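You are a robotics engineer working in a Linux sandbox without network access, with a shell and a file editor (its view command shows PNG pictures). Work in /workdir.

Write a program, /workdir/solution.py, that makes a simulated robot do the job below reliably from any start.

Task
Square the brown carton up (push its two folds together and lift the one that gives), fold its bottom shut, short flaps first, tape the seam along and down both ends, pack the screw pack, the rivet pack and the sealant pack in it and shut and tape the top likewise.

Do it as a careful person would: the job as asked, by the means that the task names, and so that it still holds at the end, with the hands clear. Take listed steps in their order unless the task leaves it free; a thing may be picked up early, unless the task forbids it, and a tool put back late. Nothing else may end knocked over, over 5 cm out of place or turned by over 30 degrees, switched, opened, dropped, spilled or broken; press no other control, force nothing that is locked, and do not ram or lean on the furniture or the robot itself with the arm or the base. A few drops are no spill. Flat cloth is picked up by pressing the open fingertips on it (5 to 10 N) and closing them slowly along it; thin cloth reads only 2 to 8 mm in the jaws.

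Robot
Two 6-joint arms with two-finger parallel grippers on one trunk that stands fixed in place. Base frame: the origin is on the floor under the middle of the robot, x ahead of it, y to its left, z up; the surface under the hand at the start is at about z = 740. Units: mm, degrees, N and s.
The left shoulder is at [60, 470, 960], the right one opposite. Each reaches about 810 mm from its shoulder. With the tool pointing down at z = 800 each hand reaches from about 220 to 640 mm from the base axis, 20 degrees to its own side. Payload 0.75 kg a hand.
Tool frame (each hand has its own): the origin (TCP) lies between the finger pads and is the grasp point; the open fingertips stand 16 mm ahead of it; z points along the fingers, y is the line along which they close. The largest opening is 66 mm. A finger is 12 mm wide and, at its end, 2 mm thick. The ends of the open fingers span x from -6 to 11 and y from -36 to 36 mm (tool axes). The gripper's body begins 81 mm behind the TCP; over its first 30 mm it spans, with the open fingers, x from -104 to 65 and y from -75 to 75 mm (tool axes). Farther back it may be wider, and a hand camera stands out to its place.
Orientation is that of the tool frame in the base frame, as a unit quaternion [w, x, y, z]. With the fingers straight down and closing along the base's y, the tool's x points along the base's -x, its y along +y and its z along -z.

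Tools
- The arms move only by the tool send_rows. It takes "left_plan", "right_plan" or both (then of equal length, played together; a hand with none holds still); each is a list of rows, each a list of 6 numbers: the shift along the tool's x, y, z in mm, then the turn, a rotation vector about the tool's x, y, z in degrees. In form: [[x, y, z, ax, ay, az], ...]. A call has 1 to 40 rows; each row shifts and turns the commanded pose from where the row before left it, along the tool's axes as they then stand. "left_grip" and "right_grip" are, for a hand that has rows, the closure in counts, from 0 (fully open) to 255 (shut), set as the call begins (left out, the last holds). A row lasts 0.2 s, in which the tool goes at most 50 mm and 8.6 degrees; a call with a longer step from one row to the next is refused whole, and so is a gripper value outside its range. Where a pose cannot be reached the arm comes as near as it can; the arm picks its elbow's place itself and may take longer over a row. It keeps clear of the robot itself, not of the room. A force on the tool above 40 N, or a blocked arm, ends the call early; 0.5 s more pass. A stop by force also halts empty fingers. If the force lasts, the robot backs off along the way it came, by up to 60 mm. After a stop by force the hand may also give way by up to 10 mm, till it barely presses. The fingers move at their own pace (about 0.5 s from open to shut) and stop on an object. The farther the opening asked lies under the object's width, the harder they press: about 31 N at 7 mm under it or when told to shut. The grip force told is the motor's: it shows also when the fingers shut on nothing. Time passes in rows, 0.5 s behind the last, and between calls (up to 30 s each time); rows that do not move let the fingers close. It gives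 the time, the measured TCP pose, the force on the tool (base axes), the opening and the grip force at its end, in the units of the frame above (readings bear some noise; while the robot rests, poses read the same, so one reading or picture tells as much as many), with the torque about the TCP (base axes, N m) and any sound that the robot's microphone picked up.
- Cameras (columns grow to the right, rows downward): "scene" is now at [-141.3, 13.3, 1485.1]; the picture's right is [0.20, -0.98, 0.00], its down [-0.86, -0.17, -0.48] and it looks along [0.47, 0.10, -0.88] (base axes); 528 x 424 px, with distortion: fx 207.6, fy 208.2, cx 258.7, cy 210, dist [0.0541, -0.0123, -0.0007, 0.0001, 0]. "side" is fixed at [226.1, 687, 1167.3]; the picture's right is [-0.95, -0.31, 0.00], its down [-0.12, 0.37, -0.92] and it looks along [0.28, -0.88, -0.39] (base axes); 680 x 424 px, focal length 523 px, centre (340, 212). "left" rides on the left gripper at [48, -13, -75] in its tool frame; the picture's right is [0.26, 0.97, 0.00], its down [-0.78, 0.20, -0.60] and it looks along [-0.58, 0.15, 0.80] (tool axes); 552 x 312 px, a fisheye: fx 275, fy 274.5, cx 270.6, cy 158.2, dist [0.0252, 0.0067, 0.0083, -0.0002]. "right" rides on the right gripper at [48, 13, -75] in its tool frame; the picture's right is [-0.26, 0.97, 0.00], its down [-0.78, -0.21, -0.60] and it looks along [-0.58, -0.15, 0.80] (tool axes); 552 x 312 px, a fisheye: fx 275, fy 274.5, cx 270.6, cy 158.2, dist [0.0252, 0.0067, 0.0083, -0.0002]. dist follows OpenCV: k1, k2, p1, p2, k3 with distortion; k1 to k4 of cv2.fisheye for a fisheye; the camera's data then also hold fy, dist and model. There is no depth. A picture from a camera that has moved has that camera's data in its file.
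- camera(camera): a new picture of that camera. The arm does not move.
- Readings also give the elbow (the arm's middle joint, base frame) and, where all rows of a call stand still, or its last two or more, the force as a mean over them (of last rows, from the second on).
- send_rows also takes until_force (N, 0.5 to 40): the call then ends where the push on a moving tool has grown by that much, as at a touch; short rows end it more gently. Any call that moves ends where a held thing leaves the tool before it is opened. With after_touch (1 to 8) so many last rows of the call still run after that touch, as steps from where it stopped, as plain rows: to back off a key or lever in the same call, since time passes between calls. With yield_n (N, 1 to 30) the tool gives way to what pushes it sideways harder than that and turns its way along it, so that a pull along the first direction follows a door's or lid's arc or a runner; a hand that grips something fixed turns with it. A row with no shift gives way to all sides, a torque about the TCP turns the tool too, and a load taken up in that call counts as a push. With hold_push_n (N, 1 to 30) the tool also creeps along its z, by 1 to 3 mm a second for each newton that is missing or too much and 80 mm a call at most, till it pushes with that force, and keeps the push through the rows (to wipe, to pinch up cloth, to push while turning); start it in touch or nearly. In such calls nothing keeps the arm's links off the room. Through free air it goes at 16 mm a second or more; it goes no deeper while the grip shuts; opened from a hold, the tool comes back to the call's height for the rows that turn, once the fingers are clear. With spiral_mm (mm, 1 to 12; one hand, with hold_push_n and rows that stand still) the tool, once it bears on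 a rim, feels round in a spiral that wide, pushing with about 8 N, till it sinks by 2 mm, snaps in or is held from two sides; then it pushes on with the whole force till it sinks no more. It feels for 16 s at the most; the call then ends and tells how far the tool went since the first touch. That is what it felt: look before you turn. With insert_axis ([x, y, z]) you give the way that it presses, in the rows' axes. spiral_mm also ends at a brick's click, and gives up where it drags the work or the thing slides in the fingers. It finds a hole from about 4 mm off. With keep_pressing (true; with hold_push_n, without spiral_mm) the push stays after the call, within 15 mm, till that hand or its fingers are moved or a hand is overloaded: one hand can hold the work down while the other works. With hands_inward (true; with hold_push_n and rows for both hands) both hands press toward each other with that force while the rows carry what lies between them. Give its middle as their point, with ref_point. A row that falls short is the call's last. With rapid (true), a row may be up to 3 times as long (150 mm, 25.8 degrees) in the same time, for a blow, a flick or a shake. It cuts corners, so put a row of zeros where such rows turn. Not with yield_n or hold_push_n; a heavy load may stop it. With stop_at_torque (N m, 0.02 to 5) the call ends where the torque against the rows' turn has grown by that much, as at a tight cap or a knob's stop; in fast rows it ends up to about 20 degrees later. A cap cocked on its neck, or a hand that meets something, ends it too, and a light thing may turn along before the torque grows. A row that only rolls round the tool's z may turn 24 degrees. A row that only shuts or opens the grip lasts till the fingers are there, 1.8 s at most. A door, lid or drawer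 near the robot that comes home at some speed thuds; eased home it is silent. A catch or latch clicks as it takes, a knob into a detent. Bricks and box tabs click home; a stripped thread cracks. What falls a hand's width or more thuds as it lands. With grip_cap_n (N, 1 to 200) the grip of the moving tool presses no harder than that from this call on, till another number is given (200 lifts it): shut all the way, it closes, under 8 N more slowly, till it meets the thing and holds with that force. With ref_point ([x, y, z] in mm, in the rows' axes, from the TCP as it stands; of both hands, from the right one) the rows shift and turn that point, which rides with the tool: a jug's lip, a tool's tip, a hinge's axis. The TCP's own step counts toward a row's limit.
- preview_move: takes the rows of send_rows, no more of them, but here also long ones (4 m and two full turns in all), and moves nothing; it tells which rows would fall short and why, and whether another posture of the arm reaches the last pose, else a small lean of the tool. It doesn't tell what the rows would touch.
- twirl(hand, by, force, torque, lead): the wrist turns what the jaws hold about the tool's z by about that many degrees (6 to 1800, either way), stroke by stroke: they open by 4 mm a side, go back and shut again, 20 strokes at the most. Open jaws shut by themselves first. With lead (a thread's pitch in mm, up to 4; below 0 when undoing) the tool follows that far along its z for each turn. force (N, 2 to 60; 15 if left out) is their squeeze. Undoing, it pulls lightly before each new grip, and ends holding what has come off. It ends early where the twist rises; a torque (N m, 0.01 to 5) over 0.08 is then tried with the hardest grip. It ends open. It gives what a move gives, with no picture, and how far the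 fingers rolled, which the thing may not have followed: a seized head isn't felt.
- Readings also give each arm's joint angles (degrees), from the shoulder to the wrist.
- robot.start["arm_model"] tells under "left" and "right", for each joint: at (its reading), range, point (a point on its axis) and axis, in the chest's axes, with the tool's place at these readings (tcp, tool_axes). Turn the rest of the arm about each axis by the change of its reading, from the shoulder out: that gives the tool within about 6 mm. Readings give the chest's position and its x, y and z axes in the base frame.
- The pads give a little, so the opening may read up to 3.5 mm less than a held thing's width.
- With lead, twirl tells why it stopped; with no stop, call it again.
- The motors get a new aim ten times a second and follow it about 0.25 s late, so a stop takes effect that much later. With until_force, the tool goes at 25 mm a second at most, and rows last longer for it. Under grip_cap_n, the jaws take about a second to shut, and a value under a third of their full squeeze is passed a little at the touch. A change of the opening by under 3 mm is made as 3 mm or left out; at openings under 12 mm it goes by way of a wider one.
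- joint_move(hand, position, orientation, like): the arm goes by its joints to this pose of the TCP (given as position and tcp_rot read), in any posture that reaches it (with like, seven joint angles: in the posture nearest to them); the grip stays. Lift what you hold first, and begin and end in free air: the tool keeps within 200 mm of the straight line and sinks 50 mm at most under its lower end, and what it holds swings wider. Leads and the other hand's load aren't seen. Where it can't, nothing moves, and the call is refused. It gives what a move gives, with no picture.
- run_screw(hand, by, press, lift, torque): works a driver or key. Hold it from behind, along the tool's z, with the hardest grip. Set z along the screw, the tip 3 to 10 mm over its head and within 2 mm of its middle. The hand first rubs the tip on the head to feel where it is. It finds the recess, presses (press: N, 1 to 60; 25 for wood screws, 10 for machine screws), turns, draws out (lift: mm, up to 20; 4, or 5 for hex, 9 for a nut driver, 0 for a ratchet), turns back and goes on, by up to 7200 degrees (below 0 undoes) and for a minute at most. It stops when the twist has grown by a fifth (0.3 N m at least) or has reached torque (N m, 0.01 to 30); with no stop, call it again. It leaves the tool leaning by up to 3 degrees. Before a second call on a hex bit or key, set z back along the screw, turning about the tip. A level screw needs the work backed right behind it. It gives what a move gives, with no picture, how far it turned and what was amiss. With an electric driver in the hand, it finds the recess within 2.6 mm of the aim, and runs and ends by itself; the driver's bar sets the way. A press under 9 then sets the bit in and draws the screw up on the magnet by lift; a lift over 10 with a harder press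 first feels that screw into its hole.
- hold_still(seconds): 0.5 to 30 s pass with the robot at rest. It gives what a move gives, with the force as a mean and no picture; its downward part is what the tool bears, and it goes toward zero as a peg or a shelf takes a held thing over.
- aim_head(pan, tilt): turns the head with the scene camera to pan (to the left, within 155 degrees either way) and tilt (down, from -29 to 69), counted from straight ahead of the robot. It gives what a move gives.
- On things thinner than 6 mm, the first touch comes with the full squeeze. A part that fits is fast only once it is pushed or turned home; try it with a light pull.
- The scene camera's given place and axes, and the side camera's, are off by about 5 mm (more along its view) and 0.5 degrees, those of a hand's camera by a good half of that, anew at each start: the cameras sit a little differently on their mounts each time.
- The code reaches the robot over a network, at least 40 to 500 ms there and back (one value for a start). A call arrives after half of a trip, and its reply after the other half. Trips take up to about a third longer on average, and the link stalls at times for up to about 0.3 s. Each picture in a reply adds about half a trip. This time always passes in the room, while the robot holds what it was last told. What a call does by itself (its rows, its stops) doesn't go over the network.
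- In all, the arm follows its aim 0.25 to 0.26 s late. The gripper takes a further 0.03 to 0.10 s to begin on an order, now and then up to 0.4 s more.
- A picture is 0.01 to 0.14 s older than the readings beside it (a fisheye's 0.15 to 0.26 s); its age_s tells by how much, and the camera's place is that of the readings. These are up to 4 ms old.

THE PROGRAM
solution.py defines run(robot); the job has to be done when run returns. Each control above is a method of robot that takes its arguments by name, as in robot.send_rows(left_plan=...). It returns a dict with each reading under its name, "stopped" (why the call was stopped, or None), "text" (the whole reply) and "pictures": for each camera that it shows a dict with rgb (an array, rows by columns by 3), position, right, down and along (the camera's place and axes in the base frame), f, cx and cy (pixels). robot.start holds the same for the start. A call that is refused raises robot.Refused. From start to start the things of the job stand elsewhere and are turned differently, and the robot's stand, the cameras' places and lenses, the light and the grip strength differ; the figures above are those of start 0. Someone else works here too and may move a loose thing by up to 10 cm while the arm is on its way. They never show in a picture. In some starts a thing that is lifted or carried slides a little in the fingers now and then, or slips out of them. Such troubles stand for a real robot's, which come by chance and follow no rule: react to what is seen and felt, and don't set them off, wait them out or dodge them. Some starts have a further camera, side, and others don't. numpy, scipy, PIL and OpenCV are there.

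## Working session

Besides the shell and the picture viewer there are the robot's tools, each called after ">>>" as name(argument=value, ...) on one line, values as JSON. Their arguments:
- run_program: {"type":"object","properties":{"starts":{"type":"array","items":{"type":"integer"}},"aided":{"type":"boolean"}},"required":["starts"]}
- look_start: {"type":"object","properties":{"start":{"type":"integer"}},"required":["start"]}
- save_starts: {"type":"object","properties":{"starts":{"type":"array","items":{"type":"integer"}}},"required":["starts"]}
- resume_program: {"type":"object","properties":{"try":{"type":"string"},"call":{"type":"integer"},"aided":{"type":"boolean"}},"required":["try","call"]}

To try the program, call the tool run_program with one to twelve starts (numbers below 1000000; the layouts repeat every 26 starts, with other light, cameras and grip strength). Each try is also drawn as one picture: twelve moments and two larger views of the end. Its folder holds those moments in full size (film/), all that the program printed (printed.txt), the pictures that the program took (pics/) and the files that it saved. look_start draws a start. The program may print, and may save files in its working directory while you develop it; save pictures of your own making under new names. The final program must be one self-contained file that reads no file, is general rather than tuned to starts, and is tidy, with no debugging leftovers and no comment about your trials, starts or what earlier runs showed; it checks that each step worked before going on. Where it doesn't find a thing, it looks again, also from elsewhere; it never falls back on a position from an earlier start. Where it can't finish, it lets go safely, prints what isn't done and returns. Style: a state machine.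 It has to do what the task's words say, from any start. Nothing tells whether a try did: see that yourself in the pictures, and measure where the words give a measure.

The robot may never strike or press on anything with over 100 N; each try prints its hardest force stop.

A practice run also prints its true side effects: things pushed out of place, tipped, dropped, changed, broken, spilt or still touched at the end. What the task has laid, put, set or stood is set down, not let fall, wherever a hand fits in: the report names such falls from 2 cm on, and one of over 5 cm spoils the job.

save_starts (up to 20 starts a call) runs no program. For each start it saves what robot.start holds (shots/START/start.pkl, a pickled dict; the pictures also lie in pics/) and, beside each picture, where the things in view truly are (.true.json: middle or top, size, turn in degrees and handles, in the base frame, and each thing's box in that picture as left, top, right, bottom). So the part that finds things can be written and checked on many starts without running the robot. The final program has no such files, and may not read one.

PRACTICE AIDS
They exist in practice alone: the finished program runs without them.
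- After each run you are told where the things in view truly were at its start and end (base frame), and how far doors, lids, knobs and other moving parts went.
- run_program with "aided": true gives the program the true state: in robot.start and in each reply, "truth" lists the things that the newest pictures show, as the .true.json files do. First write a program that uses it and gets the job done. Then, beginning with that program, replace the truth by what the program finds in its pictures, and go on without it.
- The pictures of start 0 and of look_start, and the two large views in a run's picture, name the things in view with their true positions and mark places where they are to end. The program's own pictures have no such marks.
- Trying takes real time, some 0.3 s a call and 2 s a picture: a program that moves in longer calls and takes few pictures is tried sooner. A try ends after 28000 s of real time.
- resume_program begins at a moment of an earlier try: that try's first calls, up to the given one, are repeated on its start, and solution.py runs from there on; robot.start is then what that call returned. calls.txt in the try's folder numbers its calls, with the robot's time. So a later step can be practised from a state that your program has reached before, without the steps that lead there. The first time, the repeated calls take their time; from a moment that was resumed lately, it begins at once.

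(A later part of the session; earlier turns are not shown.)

```bash
cd /workdir && cat src/job.py | head -700
```

```text
# ---------------------------------------------------------------- the job

FLAT_PLACE, WORK_PLACE = on_bench(432, -110, -80), on_bench(400, -158, -72)
RESTS = [vec(80, y, TABLE) for y in (-90, 0, 20, 90, 110)]
SLOTS = {"screw pack": (-48, 42), "rivet pack": (58, 40), "sealant pack": (0, -32)}
LEANS = (0, -7, 7, -14, 14, -21, 21, -28, 28)
UP, CREASED, SPRUNG, DOWN = (0, 0, 0, 0), (45, 45, 0, 0), (80, 80, 53, 53), (90, 90, 90, 90)
BENT = (70, 70, 22, 22), (80, 80, 53, 22), (80, 80, 22, 53)
SPREAD = dict(right=SHUT, left=OPEN)
MOST_VISITS = 10
LEVEL, WRIST_UP = vec(0, 0, 100, 0, 0, 0), vec(0, 0, 100, -90, -90, 0)


class Job(Senses):
    """The state machine: each state does one step, checks it and returns the next state."""

    def __init__(self, robot):
        super().__init__(robot)
        self.unpacked, self.seams, self.tapings = list(PACKS), 0, 0
        self.held = self.gun_home = self.handle_width = self.snag = None

    def run(self):
        state, visits = self.survey, collections.Counter()
        while state and visits[state] < MOST_VISITS:
            visits[state] += 1
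            try:
                state = state()
            except (Trouble, self.robot.Refused) as trouble:
                print(f"{state.__name__}: {trouble}")
                state = self.recover
        if state:
            self.give_up()

    def give_up(self):
        with contextlib.suppress(Trouble, self.robot.Refused):
            self.let_go()
        undone = ["squaring the carton up"] * (self.carton is None) + ["shutting and taping its bottom"] * (self.seams == 0)
        print("Not done:", ", ".join([*undone, *[f"packing the {name}" for name in self.unpacked], "shutting and taping its top"]))

    def let_go(self):
        """Takes the hands off the carton, puts back what they carry and parks them."""
        arms = self.arms
        name, carrier, pose, rise = self.held if self.held and arms.width[self.held[1]] > 10 else [None] * 4
        arms.move(grip={h: max(arms.opening[h], 24) for h in HANDS if h != carrier}, wait=1, **arms.goal)
        for hand in sorted(HANDS, key=lambda h: -arms.at(h).p[2]):
            if hand == carrier:
                arms.withdraw(hand, 0, 1250 if name == GUN else 1070)
            elif not arms.parked(hand):
                arms.withdraw(hand, 80, 1070)
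                self.park(hand)
        if name == GUN:
            self.return_gun()
        elif name:
            self.put(carrier, pose, rise)
        self.held = None

    def recover(self):
        """After any trouble: lets go, looks how far the job has truly come and goes on from there."""
        self.let_go()
        last = self.carton
        if last is None:
            return self.clear_bench if self.calibrated else self.survey
        if self.seams and self.unpacked:
            shapes = [(dict(lying=0, upper=UP, lower=90), self.check_contents)]
            shapes += [] if last.lower else [(dict(lying=0), self.tip_over), (dict(lying=1), self.set_upright)]
        elif last.upper[FAR] > 30:
            shapes = [(dict(upper=SPRUNG), self.shut_again), (dict(upper=DOWN), self.check_seam)]
        elif last.upper[RIGHT] > 30:
            shapes = [*[(dict(upper=upper), self.fold_long) for upper in (CREASED, *BENT)], (dict(upper=SPRUNG), self.shut_again)]
        elif self.seams:
            shapes = [(dict(upper=UP), self.fold_top), (dict(upper=CREASED), self.fold_top)]
        else:
            shapes = [(dict(lying=0, corner=corner), self.overfold) for corner in (45, 70, 95, 120)]
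            if last.lying:
                shapes += [(dict(corner=corner), self.stand) for corner in (8, 32, 56, 80)]
        return self.recognise(shapes, 160, range(-24, 25, 8))

    def survey(self):
        self.robot.aim_head(**GAZE)
        self.park(*HANDS)
        self.arms.move(grip={h: OPEN for h in HANDS})
        self.calibrate()
        self.snag = self.flat @ FAR_CORNER
        return self.clear_bench

    def easiest(self, options, others, rise):
        """Of (cost, hand, pose, ...) the cheapest that can be reached from above and keeps the hand clear of other things."""
        for _, hand, pose, *rest in sorted(options, key=lambda option: option[0]):
            body = pose @ hand_points(OPEN)
            joints = [self.arms.solve(hand, tool, PARK, margin=5) for tool in (pose, pose + rise * Z, before_taking(pose))]
            clear = body[:, 2].min() > (TABLE if pose.p[2] > TABLE else BENCH) + 3 and clearance(body, others) > 6
            if clear and all(q is not None and q[2] > 26 and q[4] > 15 for q in joints):
                return hand, pose, *rest
        raise Trouble("no hand can get at it")

    def others(self, name):
        return [pack_block(other, self.things[other]) for other in self.unpacked if other != name]

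    def take(self, name, hand, grasp, rise):
        """Picks a thing up, the tool posed as `grasp` in its frame."""
        arms, pose = self.arms, self.things[name] @ grasp
        opening, squeeze = (44, HARDEST) if name == GUN else (OPEN, GENTLY)
        arms.go(42, grip={hand: OPEN}, **{hand: arms.posture(hand, pose + rise * Z)})
        arms.settle(hand)
        arms.go(20, **{hand: before_taking(pose)})
        self.things[name] = self.see_closely(name, hand)
        pose = self.things[name] @ grasp
        arms.go(15, grip={hand: opening}, **{hand: pose + 45 * Z})
        self.see_closely(name, hand)
        arms.steer(hand, pose + 32 * Z)
        arms.steer(hand, pose + Z, times=2)
        check(arms.miss(hand) < 10, f"the fingers have not got round the {name}")
        arms.go(grip={hand: SHUT}, squeeze=squeeze, wait=6)
        arms.withdraw(hand, 0, pose.p[2] + rise)
        self.held = name, hand, pose, arms.aim(hand).p[2] - pose.p[2]
        check(arms.width[hand] > 10, f"the {name} has not come along")

    def put(self, hand, pose, rise):
        arms = self.arms
        arms.go(30, **{hand: arms.posture(hand, pose + rise * Z)})
        arms.go(15, **{hand: pose + 15 * Z})
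        check(arms.miss(hand) < 14, "something is in the way")
        arms.steer(hand, pose + 2 * Z)
        arms.go(grip={hand: min(arms.width[hand] + 14, OPEN)}, wait=1)
        self.held = None
        arms.go(20, **{hand: pose + rise * Z})
        arms.go(42, **{hand: PARK})

    def clear_bench(self):
        """Sets the packs aside on the robot's own table, one at a time."""
        self.see(*self.unpacked)
        waiting = [name for name in self.unpacked if self.things[name].p[2] < TABLE]
        if not waiting:
            return self.shift_flat
        name = min(waiting, key=lambda name: self.things[name].p[0])
        pack, others = self.things[name], self.others(name)
        hand, pose, pitch, roll = self.easiest([(abs(pitch) + 4 * abs(lean) + 5 * (pose := on_pack(pack, pitch, lean, roll)).R[0, 0], hand, pose, pitch, roll)
                                                for hand, pitch, lean, roll in itertools.product(HANDS, range(-54, 55, 9), LEANS, (0, 180))], others, 150)
        free = [Pose(p, turn(Z, yaw)) for p in RESTS for yaw in (0, 180, -25, 25, 155, 205) if clearance(p[None] + 20 * Z, others) > 48]
        _, down = self.easiest([(np.linalg.norm(rotvec(pose.R.T @ (down := on_pack(rest, pitch, 0, roll)).R)) / 20 - 50 * abs(rest.R[0, 0]) + rest.p[1] / 10, hand, down)
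                                for rest in free], others, 70)
        self.take(name, hand, pack.inv() @ pose, 150)
        self.put(hand, down, 70)
        return self.clear_bench

    def shift_flat(self):
        """Slides the flat carton to where both hands reach its folds: pressed in the middle it shifts, near its end it turns."""
        arms, flat, self.carton = self.arms, self.see_flat(), None
        if self.snag is not None and not self.see_cloth():
            self.snag = None
        if self.snag is not None and np.linalg.norm(flat @ FAR_CORNER - self.snag) > 60:
            return self.unsnag
        self.see(GUN)
        place = FLAT_PLACE + max(0, 40 - clearance(FLAT_PLACE @ [(310, 0, 30)], gun_blocks(self.things[GUN]))) * Y
        shift, twist = place @ (100, 0, 0) - flat @ (100, 0, 0), wrap(yaw_of(place) - yaw_of(flat))
        log(shift, twist)
        if np.linalg.norm(shift) < 18 and abs(twist) < 5:
            return self.square
        if self.snag is not None:
            shift = min(np.linalg.norm(shift), 135) * unit(shift)
        shares, twist = np.linspace(0, 1, 5), np.clip(twist + np.clip(twist, -4, 4), -40, 40)
        if np.linalg.norm(shift) > (18 if abs(twist) < 9 else 50):
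            way = [flat @ (75, 0, 14) + share * (shift + 8 * unit(shift)) for share in shares]
        else:
            way = [flat.about(flat @ (100, 0, 0), Z, share * twist) @ (240, 0, 14) for share in shares]
        yaws = heading(way[2] - SHOULDER["right"]) + (shares - 0.5) * twist
        arms.go(42, grip=dict(right=SHUT), right=arms.posture("right", on_flat(way[0] + 55 * Z, yaws[0])))
        arms.go(8, right=[on_flat(way[0], yaws[0], -force * Z) for force in (0, 4, 8)])
        way = np.array(way) + np.clip(arms.at("right") @ FINGERTIP - way[0], -8, 8) * Z
        slide = [on_flat(b, yaw, 3 * unit(b - a) - 7 * Z) for a, b, yaw in zip(way, way[1:], yaws[1:])]
        arms.go(10, right=[on_flat(way[0], yaws[0], -5 * Z), *slide, on_flat(way[-1], yaws[-1], -5 * Z), on_flat(way[-1] + 20 * Z, yaws[-1])])
        arms.go(42, right=[on_flat(way[-1] + 75 * Z, yaws[-1]), PARK])
        return self.shift_flat

    def unsnag(self):
        """Cloth has come along with the flat carton's corner: the left hand holds the carton while the right one wipes the cloth back."""
        def on(hand, point, force=(0, 0, 0)):
            return on_flat(point, heading(point - SHOULDER[hand]), force, hand)

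        arms, snag, self.snag = self.arms, self.snag, None
        for _ in range(2):
            places, back = dict(left=self.flat @ (-98, -108, 10), right=self.flat @ (FAR_CORNER + (20, 25, -4))), snag - self.flat @ FAR_CORNER
            arms.go(42, grip={h: SHUT for h in HANDS}, **{h: arms.posture(h, on(h, place + 65 * Z)) for h, place in places.items()})
            arms.go(8, **{h: [on(h, places[h]), on(h, places[h], -force * Z)] for h, force in zip(HANDS, (14, 8))})
            end = places["right"] + min(0.75 * np.linalg.norm(back), 100) * unit(back)
            arms.go(8, right=[on("right", point, 4 * unit(back) - 8 * Z) for point in (places["right"], end)])
            arms.go(20, left=on("left", places["left"] + 60 * Z), right=[on("right", end), on("right", end + 75 * Z)])
            self.park(*HANDS)
            self.see_flat()
            if not self.see_cloth():
                break
        return self.shift_flat

    def square(self):
        """Pushes the flat carton's folds together and lifts the right one, past the right angle so that it stays open."""
        arms, flat = self.arms, self.flat

        def beside(gap, height):
            return dict(left=on_left_fold(flat, gap, height), right=on_right_fold(flat, 3, 11, gap=gap) + height * Z)

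        def lift(step, *stages):
            """Each stage gives the carton's corner, both hands' tilts and the push. Tells how far apart the folds then are."""
            arms.go(step, step / 2, left=[on_left_fold(flat, 0, bench["left"], tilt, push * X - 6 * Z) for _, tilt, _, push in stages],
                    right=[on_right_fold(flat + bench["right"] * Z, corner, tilt, push) for corner, _, tilt, push in stages])
            peek(self, 'side')
            return np.linalg.norm(arms.at("left") @ FINGERTIP - arms.at("right") @ vec(-5, 0, 7))

        arms.go(grip=dict(left=4.5, right=45), **{h: arms.posture(h, pose) for h, pose in beside(16, 70).items()})
        arms.settle(*HANDS)
        arms.go(15, **beside(12, 8))
        arms.go(4, left=on_left_fold(flat, 12, force=-4 * Z), right=beside(12, -3)["right"].pushing(-7 * Z))
        bench = dict(left=np.clip(arms.off("left")[2] - 1, 0, 8), right=np.clip(arms.off("right")[2] + 1, -8, 3))
        span = lift(4, (3, 36, 11, 0), (3, 36, 11, 8), (12, 36, 11, 8), *[(12, 30 + 2 * k, 12 + 4 * (-1) ** k, 18) for k in range(7)])
        shrunk = span - lift(5, (16, 40, 20, 17), (24, 40, 25, 12), (36, 40, 28, 7))
        log(span, shrunk)
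        if not 1 < shrunk < 25:
            lift(8, (20, 36, 22, 6), (3, 36, 11, 4), (3, 36, 11, 0))
            raise Trouble("the carton has not opened")
        arc = ((36, 40, 28), (48, 43, 25), (60, 46, 10), (72, 48, -3), (85, 49, -10), (97, 49, -15))
        lift(8, *[(*stage, 3) for stage in arc[1:]], *[(*stage, 1) for stage in arc[-2::-1]], (30, 40, 25, 0))
        arms.go(25, left=[on_left_fold(flat, 10, 30, 40), on_left_fold(flat, 20, 120)], right=[on_right_fold(flat, 30, 25, gap=15) + up * Z for up in (10, 120)])
        arms.go(42, left=PARK, right=PARK)
        self.carton = Carton(flat @ Pose((85 * cosd(34), 0, 0)), lying=1, corner=34)
        self.see_carton((-12, -6, 0, 6, 12))
        return self.stand

    def pinch(self, hand):
        self.arms.go(grip={hand: SHUT}, wait=3)
        check(0.7 < self.arms.width[hand] < 8, f"the {hand} hand has missed its flap")

    def stand(self):
        """Takes the lying carton by the upper one of its bottom flaps and stands it up, bottom uppermost."""
        arms, lying = self.arms, self.carton
        if lying.corner < 18:
            return self.shift_flat
        pinch = pinching(lying, -10, 0)
        scoop = [pinch.about(pinch.p, lying.place.R[:, 0], -pitch) + lying.place.R @ (0, depth, up) for pitch, depth, up in
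                 ((45, -62, 110), (45, -62, 8), (32, -25, -2), (16, 0, -2))]
        arms.go(42, grip=dict(right=50), right=arms.posture("right", scoop[0], vec(70, 0, 140, -100, 60, 50)))
        arms.go(12, right=scoop[1])
        arms.go(12, right=scoop[2:])
        self.pinch("right")
        corner = lying.corner + 16
        self.carton = Carton(WORK_PLACE @ Pose(20 * X), corner=corner)
        end = pinching(self.carton, -10, 0)
        way = {r: scoop[-1].toward(end, (r - 16) / 74) for r in (18, 30, 45, 68, 90)}
        arms.go(15, 5, right=[pose + (BENCH + 221 * sind(r) + 170 * sind(corner + 4) * cosd(r) + 15 - pose.p[2]) * Z for r, pose in way.items()])
        arms.go(5, right=end)
        arms.go(grip=dict(right=40), wait=2)
        arms.go(30, right=[end.back(95), PARK])
        self.see_carton((-16, -8, 0, 8, 16))
        return self.overfold

    def overfold(self):
        """Shifts the far wall past the right angle while the left hand stops the rest, so that the carton stays square."""
        arms, carton = self.arms, self.carton
        pinch = pinching(carton)
        above = pinch.back(110).about(pinch.back(95).p, carton.place.R[:, 0], 15)
        arms.go(42, grip=dict(left=SHUT, right=50), left=arms.posture("left", on_left_wall(carton, 70) + 60 * Z, WRIST_UP), right=arms.posture("right", above))
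        arms.settle(*HANDS)
        arms.go(15, left=on_left_wall(carton, 15), right=pinch)
        self.pinch("right")
        corners = (*np.linspace(carton.corner, 136, 6), 120, 100, 80) if carton.corner < 78 else (80,)
< truncated lines 264-285 >
...-5, 0, 5), place=on_bench(*top.p[:2], yaw_of(top)), corner=90, upper=(45, 45 * ("right" in hands), 0, 0))

    def fold_left(self):
        self.crease("left")
        return self.fold_right

    def fold_right(self):
        arms, pinch, hold = self.arms, self.arms.aim("right"), on_near_flap(self.carton.top())
        arms.go(15, grip=dict(left=56), left=[hold.back(70), hold]); peek(self, 'side')
        self.pinch("left")
        arms.go(grip=dict(right=30), wait=2, right=pinch)
        arms.go(20, right=pinch.back(95))
        self.crease("right")
        arms.go(grip=dict(left=30), wait=2, left=hold)
        arms.go(20, left=hold.back(70))
        return self.fold_long

    def fold_top(self):
        self.centred()
        self.crease(*HANDS)
        return self.fold_long

    def centred(self):
        """The standing carton, after it has been moved back to the work place if it has strayed."""
        carton = self.see_carton()
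        for _ in range(3):
            off = WORK_PLACE.inv() @ carton.place
            if np.linalg.norm(off.p) > 25 or abs(yaw_of(off)) > 5:
                self.carry(carton.top(), carton.but(place=WORK_PLACE).top())
                carton = self.see_carton(place=WORK_PLACE)
        return carton

    def carry(self, begin, end):
        """Both hands lift the carton by its end walls and set it down elsewhere."""
        def hold(step, swing, top, *stages):
            self.arms.go(step, swing, **{h: [by_end_wall(top, h, *stage) for stage in stages] for h in HANDS})

        self.arms.go(grip={h: OPEN for h in HANDS}, **{h: self.arms.posture(h, by_end_wall(begin, h, 50, 40)) for h in HANDS})
        hold(6, 7, begin, (10, 0), (0, 0), (0, 0, 12), (0, 30, 12))
        hold(6, 2, end, (0, 30, 12), (0, 0, 12), (0, 0), (15, 0)); peek(self, 'side')
        hold(20, 7, end, (50, 80)); peek(self, 'side')
        self.park(*HANDS)

    def push_long(self, hand, **holder):
        """A stiff flap is first pushed close to the hand that holds the carton, so as not to turn it.

        If the carton has slid away all the same, that hand tells how far, and the flap is pushed once more."""
        arms, top = self.arms, self.carton.top()
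        arc = (0, 0), (25, 0), (45, 3), (65, 6), (80, 9), (90, 15)
        stages = [*[(*stage, 15) for stage in arc], (68, 0, 15), (68, 0), *arc[-2:]] if holder else arc
        way = [on_long_flap(top, hand, angle, SPREAD[hand], *more) for angle, *more in stages]
        arms.go(20, grip={hand: SPREAD[hand]}, **{hand: [on_long_flap(top, hand, 0, SPREAD[hand], out=140), way[0]]})
        arms.go(7, **{hand: way[1:]}, **holder)
        slid = sum(arms.off(h) @ top.R[:, 1] for h in holder)
        if slid < -12:
            self.carton = self.carton.but(place=self.carton.place + (slid - 3) * top.R[:, 1])
            arms.go(7, **{hand: [on_long_flap(self.carton.top(), hand, angle, SPREAD[hand], *more) for angle, *more in stages[1:]]})

    def keep_shut(self):
        """The left hand stays across the seam and holds both long flaps down."""
        pose, tips = on_long_flap(self.carton.top(), "right", 90), [self.arms.at(h) @ FINGERTIP for h in HANDS]
        self.arms.go(right=[pose, pose + 100 * Z, PARK])
        tips = self.see_carton(upper=DOWN, corner=90).top().inv() @ tips
        log("      tips", *map(ints, tips))
        if (np.abs(tips[:, 1] - (0, 30)) > 45).any() or tips[:, 2].max() > 28:
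            self.carton = self.carton.but(upper=CREASED)
            raise Trouble("the long flaps have not gone down")
        check(yaw_of(self.carton.place) > yaw_of(WORK_PLACE) - 7, "the carton has turned too far to be taped")
        return self.fetch_gun

    def fold_long(self):
        """Bends the long flaps in over the short ones; then one hand after the other lets go and pushes its flap down."""
        arms, top = self.arms, self.centred().top()
        arms.go(20, grip={h: 48 for h in HANDS}, **{h: [arms.posture(h, forking(top, h, -10).back(40)), forking(top, h, -10)] for h in HANDS})
        arms.go(8, **{h: [forking(top, h, 50), forking(top, h, 75, 3), forking(top, h, 98, 5)] for h in HANDS})
        arms.go(swing=3, grip={h: 16 for h in HANDS}, **{h: [bending(top, h, a, 1, 5) for a in (12, 25, 45)] for h in HANDS})
        arms.go(swing=3, grip={h: SHUT for h in HANDS}, wait=2, **{h: [bending(top, h, a, force=4) for a in (45, 52)] for h in HANDS}); peek(self, 'side')
        make_way = [bending(top, "left", a, force=11).pushing(f * top.R[:, 1]) for a, f in ((48, 1), (40, 3), (25, 3), (20, 1), (20, 0))]
        for hand, other_hand in (("right", dict(left=make_way)), ("left", {})):
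            loose = bending(top, hand, 35) + 6 * Z
            arms.go(swing=4, **{hand: loose})
            arms.go(grip={hand: 16}, wait=1)
            arms.go(15, **{hand: [loose.back(45), loose.back(85)]})
            self.push_long(hand, **other_hand)
        return self.keep_shut

    def shut_again(self):
        """Pushes long flaps down that have been shut before."""
        top = self.centred().top()
        for hand in SPREAD:
            self.arms.go(**{hand: self.arms.posture(hand, on_long_flap(top, hand, 0) + top.R @ (OWN_SIDE[hand] * 90, 0, 20))})
            self.push_long(hand)
        return self.keep_shut

    def fetch_gun(self):
        self.see(GUN)
        self.gun_home = self.gun_home or self.things[GUN]
        self.take(GUN, "right", holding_gun(Pose()), 220)
        return self.seat_gun

    def seat_gun(self):
        """The gun droops in the fingers: its nose is propped on the bench while the hand turns square to it."""
        def prop(step, swing, *stages):
            self.arms.go(step, swing, right=[self.arms.posture("right", propping_gun(*stage), LEVEL) for stage in stages])

        self.see_seat()
        prop(25, 6, (45, 40, 70))
        prop(10, 4, (45, 40), (45, 25), (45, 10), (48, 0), (60, 0))
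        prop(25, 6, (75, 0, 30), (90, 0, 140))
        check(abs(self.see_seat()[0]) < 14, "the tape gun sits askew in the fingers")
        self.handle_width = self.arms.width["right"]
        return self.tape_right_end

    def roll(self, step, *stages, twist=0):
        self.arms.go(step, 4, right=[rolling(self.carton.top(), self.seat, twist, *stage) for stage in stages])

    def twist(self):
        """A push on the roller twists the gun between the fingers, and their opening tells by how much."""
        return PAD_TWIST * np.clip(self.arms.width["right"] - self.handle_width, 0, 7)

    def tape_right_end(self):
        """Presses the roller on the wall until that bears against it or tape is heard, and then rolls it up to the edge."""
        arms, top, x, z = self.arms, self.carton.top(), AT_WALL, -41
        self.roll(25, (x + 60, 20, -30), (x + 30, z, -45))
        check(arms.miss("right") < 22, "the tape gun has met something on its way")
        self.roll(6, (x, z, -45, (-3, 0)))
        stuck = "rip" in arms.heard
        for _ in range(13):
            self.roll(6, (x, z, -45, (-6.5, 0)), twist=-self.twist())
            slack, below = -arms.off("right") @ top.R[:, 0], -roller_height(top, arms.at("right"), self.seat, -self.twist())
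            if below < 12:
                return self.tape_seam
            stuck = stuck or "rip" in arms.heard or slack < 3 or x < AT_WALL - 9
            x, z = (x, z + min(below - 7, 13)) if stuck else (x - 3.5, z)
        raise Trouble("the roller does not get up the wall")

    def tape_seam(self):
        """Rolls over the edge and along the seam; once the tape holds the flaps, the left hand moves aside and holds the carton."""
        arms, top, r = self.arms, self.carton.top(), ROLLER_RADIUS

        def roll_on(*way):
            """Where the roller bears on the flaps, the hand's height tells how far the gun has slid along its handle."""
            self.roll(*way)
            self.seat[1] += arms.off("right")[2]

        roll_on(6, (AT_WALL + 2, -10, -42), (AT_WALL + 4, 10, -32), (AT_WALL - 8, r + 14, -15), (108, r + 10, -5), (108, r, 0), (108, r, 0, (0, -11)))
        roll_on(6, (108, r, 0, (0, -8)), (20, r, 5, (-2, -8)), (20, r, 5, (0, -10)))
        straddle = arms.aim("left"); peek(self, 'side')
        arms.go(grip=dict(left=30), left=[straddle, straddle + 40 * Z, arms.posture("left", on_far_corner(top, 28))])
        arms.go(6, left=[on_far_corner(top), on_far_corner(top, force=27)])
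        roll_on(12, (20, r, 5, (0, -8)), (-112, r, 20, (0, -8)))
        check("rip" in arms.heard, "no tape has come off the roll")
        return self.tape_left_end

    def tape_left_end(self):
        """Presses the roller on the wall until tape is heard to come off the roll, and then rolls it down.

        The hand follows the gun's twist, or else the roller would sink before the tape sticks."""
        arms, top = self.arms, self.carton.top()
        self.roll(6, (-116, ROLLER_RADIUS, 25), (-AT_WALL, 15, 45), (-AT_WALL - 8, 2, 62), (-AT_WALL - 10, -14, 70), (-AT_WALL, -14, 70))
        rolled, twist, shift = 0, 0, 2
        while shift < 27 and rolled < 60 and roller_height(top, arms.at("right"), self.seat, self.twist()) > -45:
            arms.steer("right", rolling(top, self.seat, twist, shift - AT_WALL, -14 - rolled, 70, (3, 0)))
            log("      roller", ints([roller_height(top, arms.at("right"), self.seat, self.twist()), self.twist(), twist, shift]))
            ripping = "rip" in arms.heard
            if rolled and "snap" in arms.heard:
                break
            if rolled or ripping or twist > 12:
                rolled, twist = rolled + 9, twist + (0 if rolled and ripping else 2)
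            elif self.twist() > twist - 1:
                twist += 2
            else:
                shift += 3
        peek(self, 'side')
        self.roll(6, (-AT_WALL - 14, -50, 62))
        arms.go(left=[on_far_corner(top), *[on_far_corner(top, up) + top.R @ (x, y, 0) for x, y, up in ((0, 0, 18), (-105, 52, 18), (-305, 52, 53))], PARK])
        self.roll(15, (-185, -35, 30), (-205, -30, 15))
        self.roll(25, (-190, 60, 10), (120, 80, 0))
        return self.return_gun

    def return_gun(self):
        """Puts the gun back. If it has slid far along its handle, it would fall when turned level, and is first laid down and taken anew."""
        arms = self.arms
        arms.go(25, 6, right=arms.posture("right", propping_gun(90, 0, 200), LEVEL))
        along = self.see_seat()[1]
        if along > 35:
            way = [laying_gun(75, along) + 30 * Z, *[laying_gun(angle, along) for angle in range(75, -1, -15)]]
        else:
            way = [holding_gun(self.gun_home, *np.clip(self.seat, -20, (20, 35, 20))) + up * Z for up in (240, 2)]
        arms.go(25, 6, right=arms.posture("right", way[0]))
        arms.go(10, right=way[1:]); peek(self, 'side')
        arms.go(grip=dict(right=44), wait=2)
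        self.held = None
        arms.go(right=[way[-1] + 120 * Z, PARK])
        if along > 35:
            self.fetch_gun()
            self.return_gun()
        return self.check_seam

    def check_seam(self):
        """The tape has to hold the flaps down, and to reach down both ends."""
        held_down = self.recognise([(dict(upper=DOWN), True), (dict(upper=SPRUNG), False)], 60, (-6, 0, 6))
        self.tapings += 1
        if not all(map(self.see_tape, HANDS)):
            if self.tapings < 3 or not held_down:
                return self.shut_again
            print(f"Not done: tape is not seen down both ends of the {'top' if self.seams else 'bottom'} seam")
        self.see_carton(upper=DOWN, corner=90)
        self.seams, self.tapings = self.seams + 1, 0
        return self.tip_over if self.unpacked else None

    def roll_over(self, y, z, roll, then):
        """Takes the carton by its end walls at y, z and gives it a quarter turn toward the robot, after which it is as `then`."""
        arms, carton = self.arms, self.carton
        corners = carton.place.inv() @ np.concatenate([panel.corners() for panel in carton.panels()]) - (0, y, z)
        height = lambda angle: -(corners @ turn(X, angle)[2]).min()
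        begin, end = carton.place @ Pose((0, y, 0)), WORK_PLACE @ Pose((0, -40, 0))

        def hold(step, *stages):
            arms.go(step, 4, **{h: [on_end_wall(begin.toward(end, angle / 90), h, 0, height(angle) + up, roll + angle, gap, force)
                                    for angle, up, gap, force in stages] for h in HANDS})

        arms.go(grip={h: OPEN for h in HANDS}, **{h: arms.posture(h, on_end_wall(begin, h, 0, z + 40, roll, 70), WRIST_UP) for h in HANDS})
        arms.settle(*HANDS)
        hold(20, (0, 0, 40, 0), (0, 0, 10, 0))
        hold(3, (0, 0, 0, 0), (0, 0, 0, 14))
        hold(10, *[(angle, 14, 0, 14) for angle in range(0, 91, 15)], (90, 0, 0, 14))
        hold(12, (90, 0, 0, 0), (90, 5, 35, 0), (90, 40, 70, 0))
        self.carton = then
        self.see_carton(place=end @ Pose((0, z + BENCH - carton.pose().p[2], 0)))

    def tip_over(self):
        self.roll_over(45, 146, -45, self.carton.but(lying=1))
        return self.set_upright

    def set_upright(self):
        self.roll_over(22, 129, -90, self.carton.but(lying=0, upper=UP, lower=90))
        self.park(*HANDS)
        return self.pack

    def pack(self):
        """Puts the next pack in. The hand nearly fills the carton, so it leans, and sets the pack down on one edge."""
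        name = self.unpacked[0]
        self.see(*self.unpacked)
        pack, place = self.things[name], self.centred().place
        body, slot = hand_points(2 * PACKS[name][1] + 12), Pose((*SLOTS[name], 2 * BOARD))

        def inside(pitch, lean, roll):
            return on_pack(slot, pitch, 0, roll).about(slot @ (0, -np.sign(lean) * PACKS[name][1], 0), X, lean)

        def room(way):
            points = inside(*way) @ body
            gaps = (END - 12, SIDE) - np.abs(points[points[:, 2] < 2 * RIM + FLAP + 25, :2]).max(0)
            return gaps.min() + gaps.sum() / 10

        ways = [way for way in itertools.product(range(-36, 37, 4), range(-20, 21, 4), (0, 180))
                if all(self.arms.solve("right", place @ inside(*way) + up * Z, PARK, margin=12) is not None for up in (0, 215))]
        pitch, lean, roll = way = max(ways, key=room)
        log(name, way, room(way))
        _, pose = self.easiest([(abs(lean) + (pose := on_pack(pack @ Pose(R=turn(Z, end)), pitch, lean, roll)).R[1, 0], "right", pose)
                                for lean in LEANS for end in (0, 180)], self.others(name), 70)
        self.take(name, "right", pack.inv() @ pose, 70)
        self.arms.go(30, right=Pose((150, -200, TABLE + 200), pose.R))
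        self.put("right", self.see_carton().place @ inside(*way), 215)
        return self.check_contents

    def check_contents(self):
        inside = self.see_contents()
        self.unpacked = [name for name in PACKS if name not in inside]
        return self.pack if self.unpacked else self.fold_top
```

View /workdir/runs/114_start262/film.png

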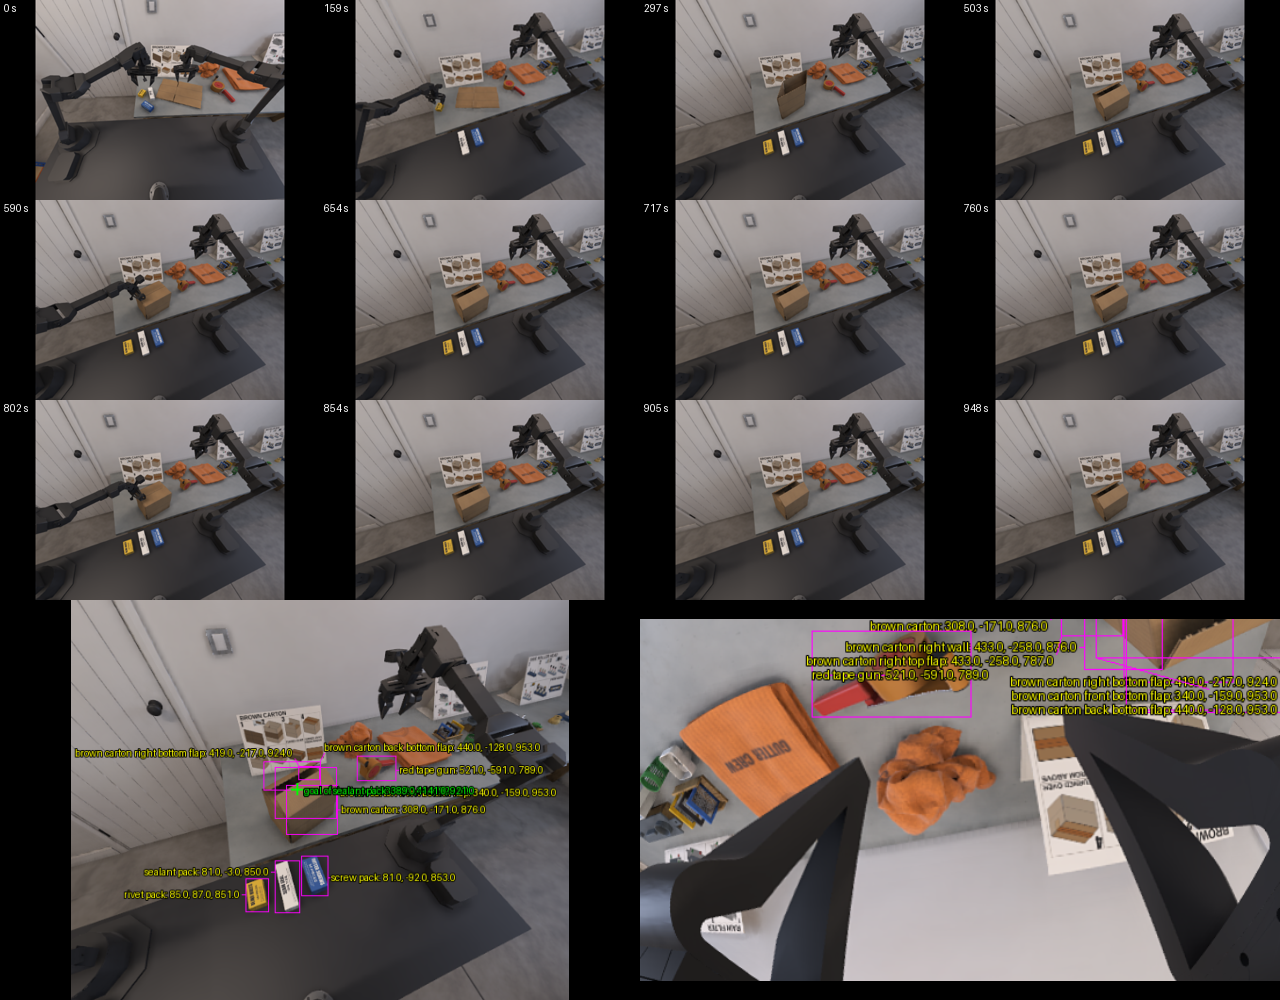

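```bash
cd /workdir && ls runs/114_start262 runs/114_start262/film; ls runs/114_start262/pics | wc -l; grep -a -n -i "stop" runs/114_start262/calls.txt | head; wc -l runs/114_start262/calls.txt; cat ctx.sh; cat res.sh
```

```text
runs/114_start262:
calls.txt
film
film.png
pics
printed.txt
solution.py

runs/114_start262/film:
00_0s.png
01_159s.png
02_297s.png
03_503s.png
04_590s.png
05_654s.png
06_717s.png
07_760s.png
08_802s.png
09_854s.png
10_905s.png
11_948s.png
234
443 runs/114_start262/calls.txt
#!/bin/bash
# ctx.sh RUN_startN BEFORE AFTER [NTH]: the log round the nth trouble
f=$(ls -d /workdir/runs/$1/ | tail -1)log.txt; n=$(grep -a -n "^!!" $f | sed -n "${4:-1}p" | cut -d: -f1)
sed -n "$((n-$2)),$((n+$3))p" $f | sed 's/ *\[gun[^]]*t0\]//; s/== checkpoint/==/; s/ a[01] / /g' | tr -s ' ' | grep -v "^ truth@[0-9]*:$" | grep -v "^--" | cut -c1-${W:-150}
#!/bin/bash
# res.sh RUN:CALL:first[:last] ...
python3 - "$@" <<'X'
import sys
C=[tuple(int(x) if k==1 else x for k,x in enumerate(a.split(':'))) for a in sys.argv[1:]]
open('/workdir/solution.py','w').write(f"import sys; sys.path.insert(0,'/workdir/exp')\nfrom aid import *\ndef run(robot):\n    among(robot,*{C})\n")
X
```

```bash
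cd /workdir && cat src/base.py src/arms.py
```

```text
import collections
import contextlib
import functools
import itertools
import re

import numpy as np
import cv2
from scipy.optimize import least_squares, minimize
from scipy.spatial.transform import Rotation

X, Y, Z = np.eye(3)
HANDS = ("left", "right")


def vec(*a):
    return np.array(a, float)


def unit(v):
    v = np.asarray(v, float)
    return v / np.linalg.norm(v)


def turn(axis, degrees):
    x, y, z = unit(axis)
    K = np.array([[0, -z, y], [z, 0, -x], [-y, x, 0]])
    return np.eye(3) + sind(degrees) * K + (1 - cosd(degrees)) * (K @ K)


def rotvec(R):
    return np.degrees(Rotation.from_matrix(R).as_rotvec())


def from_rotvec(w):
    return Rotation.from_rotvec(np.radians(w)).as_matrix()


def wrap(a, period=360.0):
    return (a + period / 2) % period - period / 2


def sind(a):
    return np.sin(np.radians(a))


def cosd(a):
    return np.cos(np.radians(a))


def heading(v):
    return np.degrees(np.arctan2(v[1], v[0]))


def axes(z, x=None, y=None):
    """Orientation with the given z axis and its x (or y) axis as near as can be to the one given."""
    z = unit(z)
    y = unit(np.cross(z, x)) if y is None else unit(np.asarray(y) - z * (z @ np.asarray(y)))
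    return np.column_stack([np.cross(y, z), y, z])


class Pose:
    wrench = np.zeros(6)

    def __init__(self, p=(0, 0, 0), R=None):
        self.p = np.array(p, float)
        self.R = np.eye(3) if R is None else np.array(R, float)

    def __matmul__(self, other):
        if isinstance(other, Pose):
            return Pose(self.p + self.R @ other.p, self.R @ other.R)
        return np.asarray(other, float) @ self.R.T + self.p

    def __add__(self, shift):
        return Pose(self.p + shift, self.R)

    def inv(self):
        return Pose(-self.R.T @ self.p, self.R.T)

    def toward(self, other, share):
        return Pose(self.p + share * (other.p - self.p), self.R @ from_rotvec(share * rotvec(self.R.T @ other.R)))

    def about(self, point, axis, degrees):
        T = turn(axis, degrees)
        return Pose(point + T @ (self.p - point), T @ self.R)

    def back(self, mm):
        return Pose(self.p - mm * self.R[:, 2], self.R)

    def pushing(self, force, point=None):
        """The same pose, with the tool exerting a further force there (at a point; by default at the TCP)."""
        pose, lever = Pose(self.p, self.R), (np.zeros(3) if point is None else point - self.p) / 1000
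        pose.wrench = self.wrench + np.r_[force, np.cross(lever, force)]
        return pose


# ---------------------------------------------------------------- arm geometry

UPPER_ARM, UPPER_BEND, FOREARM, WRIST_TO_TCP = 305.9, 11.31, 300.0, 199.8
JOINT_LOW = vec(-175, -104, 2, -175, -105, -175)
JOINT_HIGH = vec(175, 70, 178, 175, 126, 175)
SHOULDER = {"left": vec(60, 470, 960), "right": vec(60, -470, 960)}
MIRROR = {"left": vec(-1, 1, 1, -1, 1, -1), "right": np.ones(6)}


def arm_points(hand, q):
    """Elbow, wrist and tool pose for six joint angles."""
    q = q * MIRROR[hand]
    R = turn(Z, q[0]) @ turn(Y, q[1])
    elbow = SHOULDER[hand] + R @ turn(Y, UPPER_BEND) @ Z * UPPER_ARM
    R = R @ turn(Y, q[2])
    wrist = elbow + R[:, 2] * FOREARM
    R = R @ turn(Z, q[3]) @ turn(Y, q[4]) @ turn(Z, q[5])
    return elbow, wrist, Pose(wrist + R[:, 2] * WRIST_TO_TCP, R)


def joint_torques(hand, q, wrench):
    """Joint torques (N m) with which the tool exerts a force and a moment about its TCP."""
    elbow, wrist, tool = arm_points(hand, q)
    side, forearm = turn(Z, q[0] * MIRROR[hand][0]) @ Y, unit(wrist - elbow)
    lines = np.array([Z, side, side, forearm, turn(forearm, q[3] * MIRROR[hand][3]) @ side, tool.R[:, 2]])
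    levers = (tool.p - np.array([SHOULDER[hand], SHOULDER[hand], elbow, wrist, wrist, wrist])) / 1000
    return MIRROR[hand] * (lines * (np.cross(levers, wrench[:3]) + wrench[3:])).sum(1)


def postures(hand, pose):
    """Both wrist postures that put the tool at a pose; none if it is out of reach."""
    w = pose.p - pose.R[:, 2] * WRIST_TO_TCP - SHOULDER[hand]
    d = np.linalg.norm(w)
    if not 40 < d < UPPER_ARM + FOREARM:
        return []
    q1 = heading(w)
    at_shoulder = np.degrees(np.arccos((UPPER_ARM ** 2 + d * d - FOREARM ** 2) / (2 * UPPER_ARM * d)))
    at_elbow = np.degrees(np.arccos((d * d - UPPER_ARM ** 2 - FOREARM ** 2) / (2 * UPPER_ARM * FOREARM)))
    q2 = np.degrees(np.arctan2(np.hypot(w[0], w[1]), w[2])) - at_shoulder - UPPER_BEND
    q3 = at_elbow + UPPER_BEND
    M = (turn(Z, q1) @ turn(Y, q2 + q3)).T @ pose.R
    q5 = np.degrees(np.arccos(np.clip(M[2, 2], -1, 1)))
    q4, q6 = heading(M[:, 2]), heading((-M[2, 0], M[2, 1]))
    return [vec(q1, q2, q3, q4, q5, q6) * MIRROR[hand],
            vec(q1, q2, q3, wrap(q4 + 180), -q5, wrap(q6 + 180)) * MIRROR[hand]]
# ---------------------------------------------------------------- moving the arms

OPEN, SHUT = 66.0, 0.0
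GENTLY, HARDEST = 18, 200                           # caps on the grip's force
PARK = vec(0, -15, 85, 0, 95, 0)
FINGERTIP = vec(3, 0, 16)
STIFFNESS = vec(1.4, 4.2, 3.5, 1.15, 2.6, 0.5)      # N m for each degree that a joint gives way
FRICTION = vec(0.25, 0.7, 0.55, 0.25, 0.3, 0.4)     # degrees by which a joint trails its command
MOST_TRIM = vec(4, 2, 2, 3, 2, 3)


class Trouble(Exception):
    """A step cannot be done as planned."""


def check(condition, otherwise):
    if not condition:
        raise Trouble(otherwise)


def tip_at(point, R):
    """Tool pose that puts the middle between the fingertips at a point."""
    return Pose(np.asarray(point, float) - R @ FINGERTIP, R)


def sag(hand, q):
    """Degrees by which the joints give way under the part of the arm's weight that the motors do not make up for."""
    elbow, wrist, tool = arm_points(hand, q)
    return (joint_torques(hand, q, tool.pushing(3 * Z).pushing(4 * Z, wrist).wrench)
            + joint_torques(hand, q, tool.pushing(5 * Z, elbow).wrench) * (0, 1, 0, 0, 0, 0)) / STIFFNESS


def in_rows(aims, longest):
    """The aims, each a pose for every hand, with more put between those that are too far apart for one row."""
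    rows = aims[:1]
    for a, b in zip(aims, aims[1:]):
        steps = [a[h].inv() @ b[h] for h in a]
        count = 1 + int(max(max(np.linalg.norm(s.p) / longest, np.linalg.norm(rotvec(s.R)) / 8.5) for s in steps))
        rows += [{h: a[h].toward(b[h], k / count) for h in a} for k in range(1, count)] + [b]
    return rows


class Arms:
    """Moves the tools to true poses: the joints' zero errors, friction and give are made up for in the commands."""

    def __init__(self, robot):
        self.robot = robot
        self.zero, self.give, self.drift = ({h: np.zeros(6) for h in HANDS} for _ in range(3))
        self.friction, self.opening, self.trim = {h: FRICTION for h in HANDS}, {h: OPEN for h in HANDS}, {}
        self.read(robot.start)
        self.command, self.goal, self.unsettled = {}, {}, set()
        self.resume(*HANDS)

    def read(self, reply):
        self.angles = {h: np.delete(np.array(reply[h + "_joint angles"], float), 2) for h in HANDS}
        self.force = {h: np.array(reply[h + "_contact_force"], float) for h in HANDS}
        self.width = {h: reply[h + "_gripper_width"] for h in HANDS}
        self.stopped = reply.get("stopped")
        self.heard = " ".join(line for line in reply.get("text", "").splitlines() if "heard" in line)

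    def joints(self, hand):
        """The true joint angles."""
        return self.angles[hand] + self.zero[hand]

    def at(self, hand):
        return arm_points(hand, self.joints(hand))[2]

    def aim(self, hand):
        return arm_points(hand, self.goal[hand])[2]

    def off(self, hand):
        return self.at(hand).p - self.aim(hand).p

    def miss(self, hand):
        return np.linalg.norm(self.off(hand))

    def parked(self, hand):
        return np.abs(self.goal[hand] - PARK).max() < 5

    def solve(self, hand, pose, near, margin=2.0):
        """The joint angles within their ranges that reach a pose and are nearest to `near`; None if there are none."""
        options = [wrap(q - self.zero[hand]) for q in postures(hand, pose)]
        for q in options:
            roll = near[5] + wrap(q[5] - near[5])
            q[5] = np.clip(roll, -172.5, 172.5) if abs(roll) < 190 else q[5]    # the last joint may stop a little short
        options = [q + self.zero[hand] for q in options if (q > JOINT_LOW + margin).all() and (q < JOINT_HIGH - margin).all()]
        return min(options, key=lambda q: np.abs(q - near).sum(), default=None)

    def posture(self, hand, pose, near=PARK):
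        q = self.solve(hand, pose, near)
        if q is None:
            raise Trouble(f"the {hand} hand cannot get to {pose.p.round()}")
        return q

    def leg(self, now, goals, step, swing):
        """Joint angles, row by row, that take the hands to their next waypoints together.

        A pose is approached along a straight line, a set of joint angles by turning the joints evenly."""
        count = 1
        while True:
            rows, worst = {}, 0.0
            for h, goal in goals.items():
                rows[h], q = [], now[h]
                begin = before = arm_points(h, q)[2]
                for share in np.arange(1, count + 1) / count:
                    if isinstance(goal, Pose):
                        pose = begin.toward(goal, share)
                        after = self.solve(h, pose, q)
                        if after is None or count > 60 and np.abs(after - q).max() > 60:
                            raise Trouble(f"the {h} hand cannot get to {goal.p.round()}")
                    else:
                        after = now[h] + share * (goal - now[h])
                        pose = arm_points(h, after)[2]
                    worst = max(worst, np.linalg.norm(pose.p - before.p) / step, np.abs(after - q).max() / 15,
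                                np.linalg.norm(rotvec(before.R.T @ pose.R)) / swing)
                    rows[h].append(after)
                    q, before = after, pose
            if worst <= 1.02:
                return rows
            count = int(np.ceil(count * worst))

    def plan(self, paths, step, swing):
        """The poses to command, row by row, for the hands' waypoints; and the goal, give and drift at their end."""
        now, give, drift = ({h: state[h] for h in paths} for state in (self.goal, self.give, self.drift))
        lines = {h: [] for h in paths}
        for k in range(max(map(len, paths.values()), default=0)):
            goals = {h: path[min(k, len(path) - 1)] for h, path in paths.items()}
            for h, rows in self.leg(now, goals, step, swing).items():
                wanted = joint_torques(h, rows[-1], getattr(goals[h], "wrench", Pose.wrench)) / STIFFNESS + self.trim.get(h, 0)
                for share, q in zip(np.arange(1, len(rows) + 1) / len(rows), rows):
                    now[h], drift[h] = q, np.clip(drift[h] + (q - now[h]), -1, 1)
                    q = q + give[h] + share * (wanted - give[h]) + drift[h] * self.friction[h] + sag(h, q) - self.zero[h]
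                    q[2] = max(q[2], UPPER_BEND + 6)
                    lines[h].append(arm_points(h, np.clip(q, JOINT_LOW + 0.5, JOINT_HIGH - 0.5))[2])
                give[h] = wanted
        return lines, (now, give, drift)

    def move(self, step=35.0, swing=7.0, grip=None, squeeze=HARDEST, wait=0, trim=None, **paths):
        """Sends the hands along their waypoints; `grip` gives openings in mm. False if the move was cut short."""
        self.trim = trim or {}
        lines, ends = self.plan({h: p if isinstance(p, list) else [p] for h, p in paths.items()}, step, swing)
        grips = {h + "_grip": int(round(255 * (1 - opening / OPEN))) for h, opening in (grip or {}).items()}
        grips.update(dict(grip_cap_n=squeeze) if grip else {})
        self.opening.update(grip or {})
        still = {h: self.command[h] for h in grip or {}}
        queue = [{**still, **dict(zip(lines, poses))} for poses in zip(*lines.values())]
        queue += (queue[-1:] or [still]) * max(wait, not queue)
        heard = ""
        for _ in range(20):
            queue = in_rows([{h: self.command[h] for h in queue[0]}, *queue], min(2 * step + 5, 49))
            steps = {h: [a[h].inv() @ b[h] for a, b in zip(queue, queue[1:41])] for h in queue[0]}
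            reply = self.robot.send_rows(**grips, **{h + "_plan": [[*s.p.tolist(), *rotvec(s.R).tolist()] for s in steps[h]] for h in steps})
            self.read(reply)
            self.heard = heard = heard + self.heard
            if self.stopped or "out of reach" in reply["text"]:
                self.resume(*[h for h in HANDS if h in steps or h in str(self.stopped)])
                brushed = re.search(r"row (\d+) \((left|right) hand\): the held thing left", reply["text"])
                if not brushed or self.opening[brushed[2]] == SHUT:
                    return False
                queue = queue[min(int(brushed[1]), len(queue) - 1):]
                continue
            self.command.update(queue[:41][-1])
            queue = queue[41:]
            if not queue:
                for state, end in zip((self.goal, self.give, self.drift), ends):
                    state.update(end)
                return True
        return False

    def go(self, *limits, **more):
        """A move that has to get to its end. A wrist that has caught at its straight pose is sent on from there."""
        done = self.move(*limits, **more)
        ends = {h: more[h][-1] if isinstance(more[h], list) else more[h] for h in HANDS if h in more}
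        free = {h: q for h, q in ends.items() if not isinstance(q, Pose)}
        for again in range(5):
            if done and all(np.abs(self.joints(h) - q).max() < 25 for h, q in free.items()):
                return self.settle(*free) if again else None
            check(not self.stopped and len(free) == len(ends), "an arm was stopped on its way")
            self.resume(*free)
            done = self.move(*limits, **free)
        raise Trouble("a wrist does not come round")

    def resume(self, *hands):
        """Takes up from where the hands have been left, which is somewhat below their commands."""
        for hand in hands:
            q = self.goal[hand] = self.joints(hand)
            self.command[hand], self.give[hand] = arm_points(hand, q + 0.6 * sag(hand, q) - self.zero[hand])[2], np.zeros(6)
            self.unsettled.add(hand)

    def withdraw(self, hand, back, height):
        """Eases a hand off what it touches, back along its fingers and then up to a height, as far as it can get."""
        pose, way = self.aim(hand).back(back), [self.goal[hand]]
        rise = max(height - pose.p[2], 0)
        for goal in (pose.back(-back / 2), *[pose + up * Z for up in np.linspace(0, rise, 2 + int(rise / 38))]):
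            q = self.solve(hand, goal, way[-1])
            if q is not None and np.abs(q - way[-1]).max() < 70:
                way.append(q)
        self.move(20, **{hand: way})

    def steer(self, hand, pose, times=1):
        """Takes a hand to a pose close by; by what it has fallen short so far is added to the command."""
        for _ in range(times):
            trim = np.clip(self.trim.get(hand, 0) + self.goal[hand] - self.joints(hand), -MOST_TRIM, MOST_TRIM)
            self.go(12, 5, trim={hand: trim}, **{hand: pose})
            if self.miss(hand) < 3:
                break

    def settle(self, *hands):
        """In free air: comes up to the present aim from both sides, to learn the friction and what a stop has left in the command."""
        aims, errors = {h: self.goal[h] for h in hands if h in self.unsettled}, []
        for side in (1, -1) if aims else ():
            self.move(step=20, swing=4, **{h: [q + side * vec(2, -3, 3, 3, 3, 3), q] for h, q in aims.items()})
            errors.append({h: self.joints(h) - q for h, q in aims.items()})
        for h, q in aims.items():
            commanded = q + self.drift[h] * self.friction[h] + sag(h, q) - self.zero[h]
            self.command[h] = arm_points(h, commanded + (errors[0][h] + errors[1][h]) / 2)[2]
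            self.friction[h] = np.clip(self.friction[h] + 0.35 * self.drift[h] * (errors[0][h] - errors[1][h]), 0, 2 * FRICTION)
            self.unsettled.discard(h)
```

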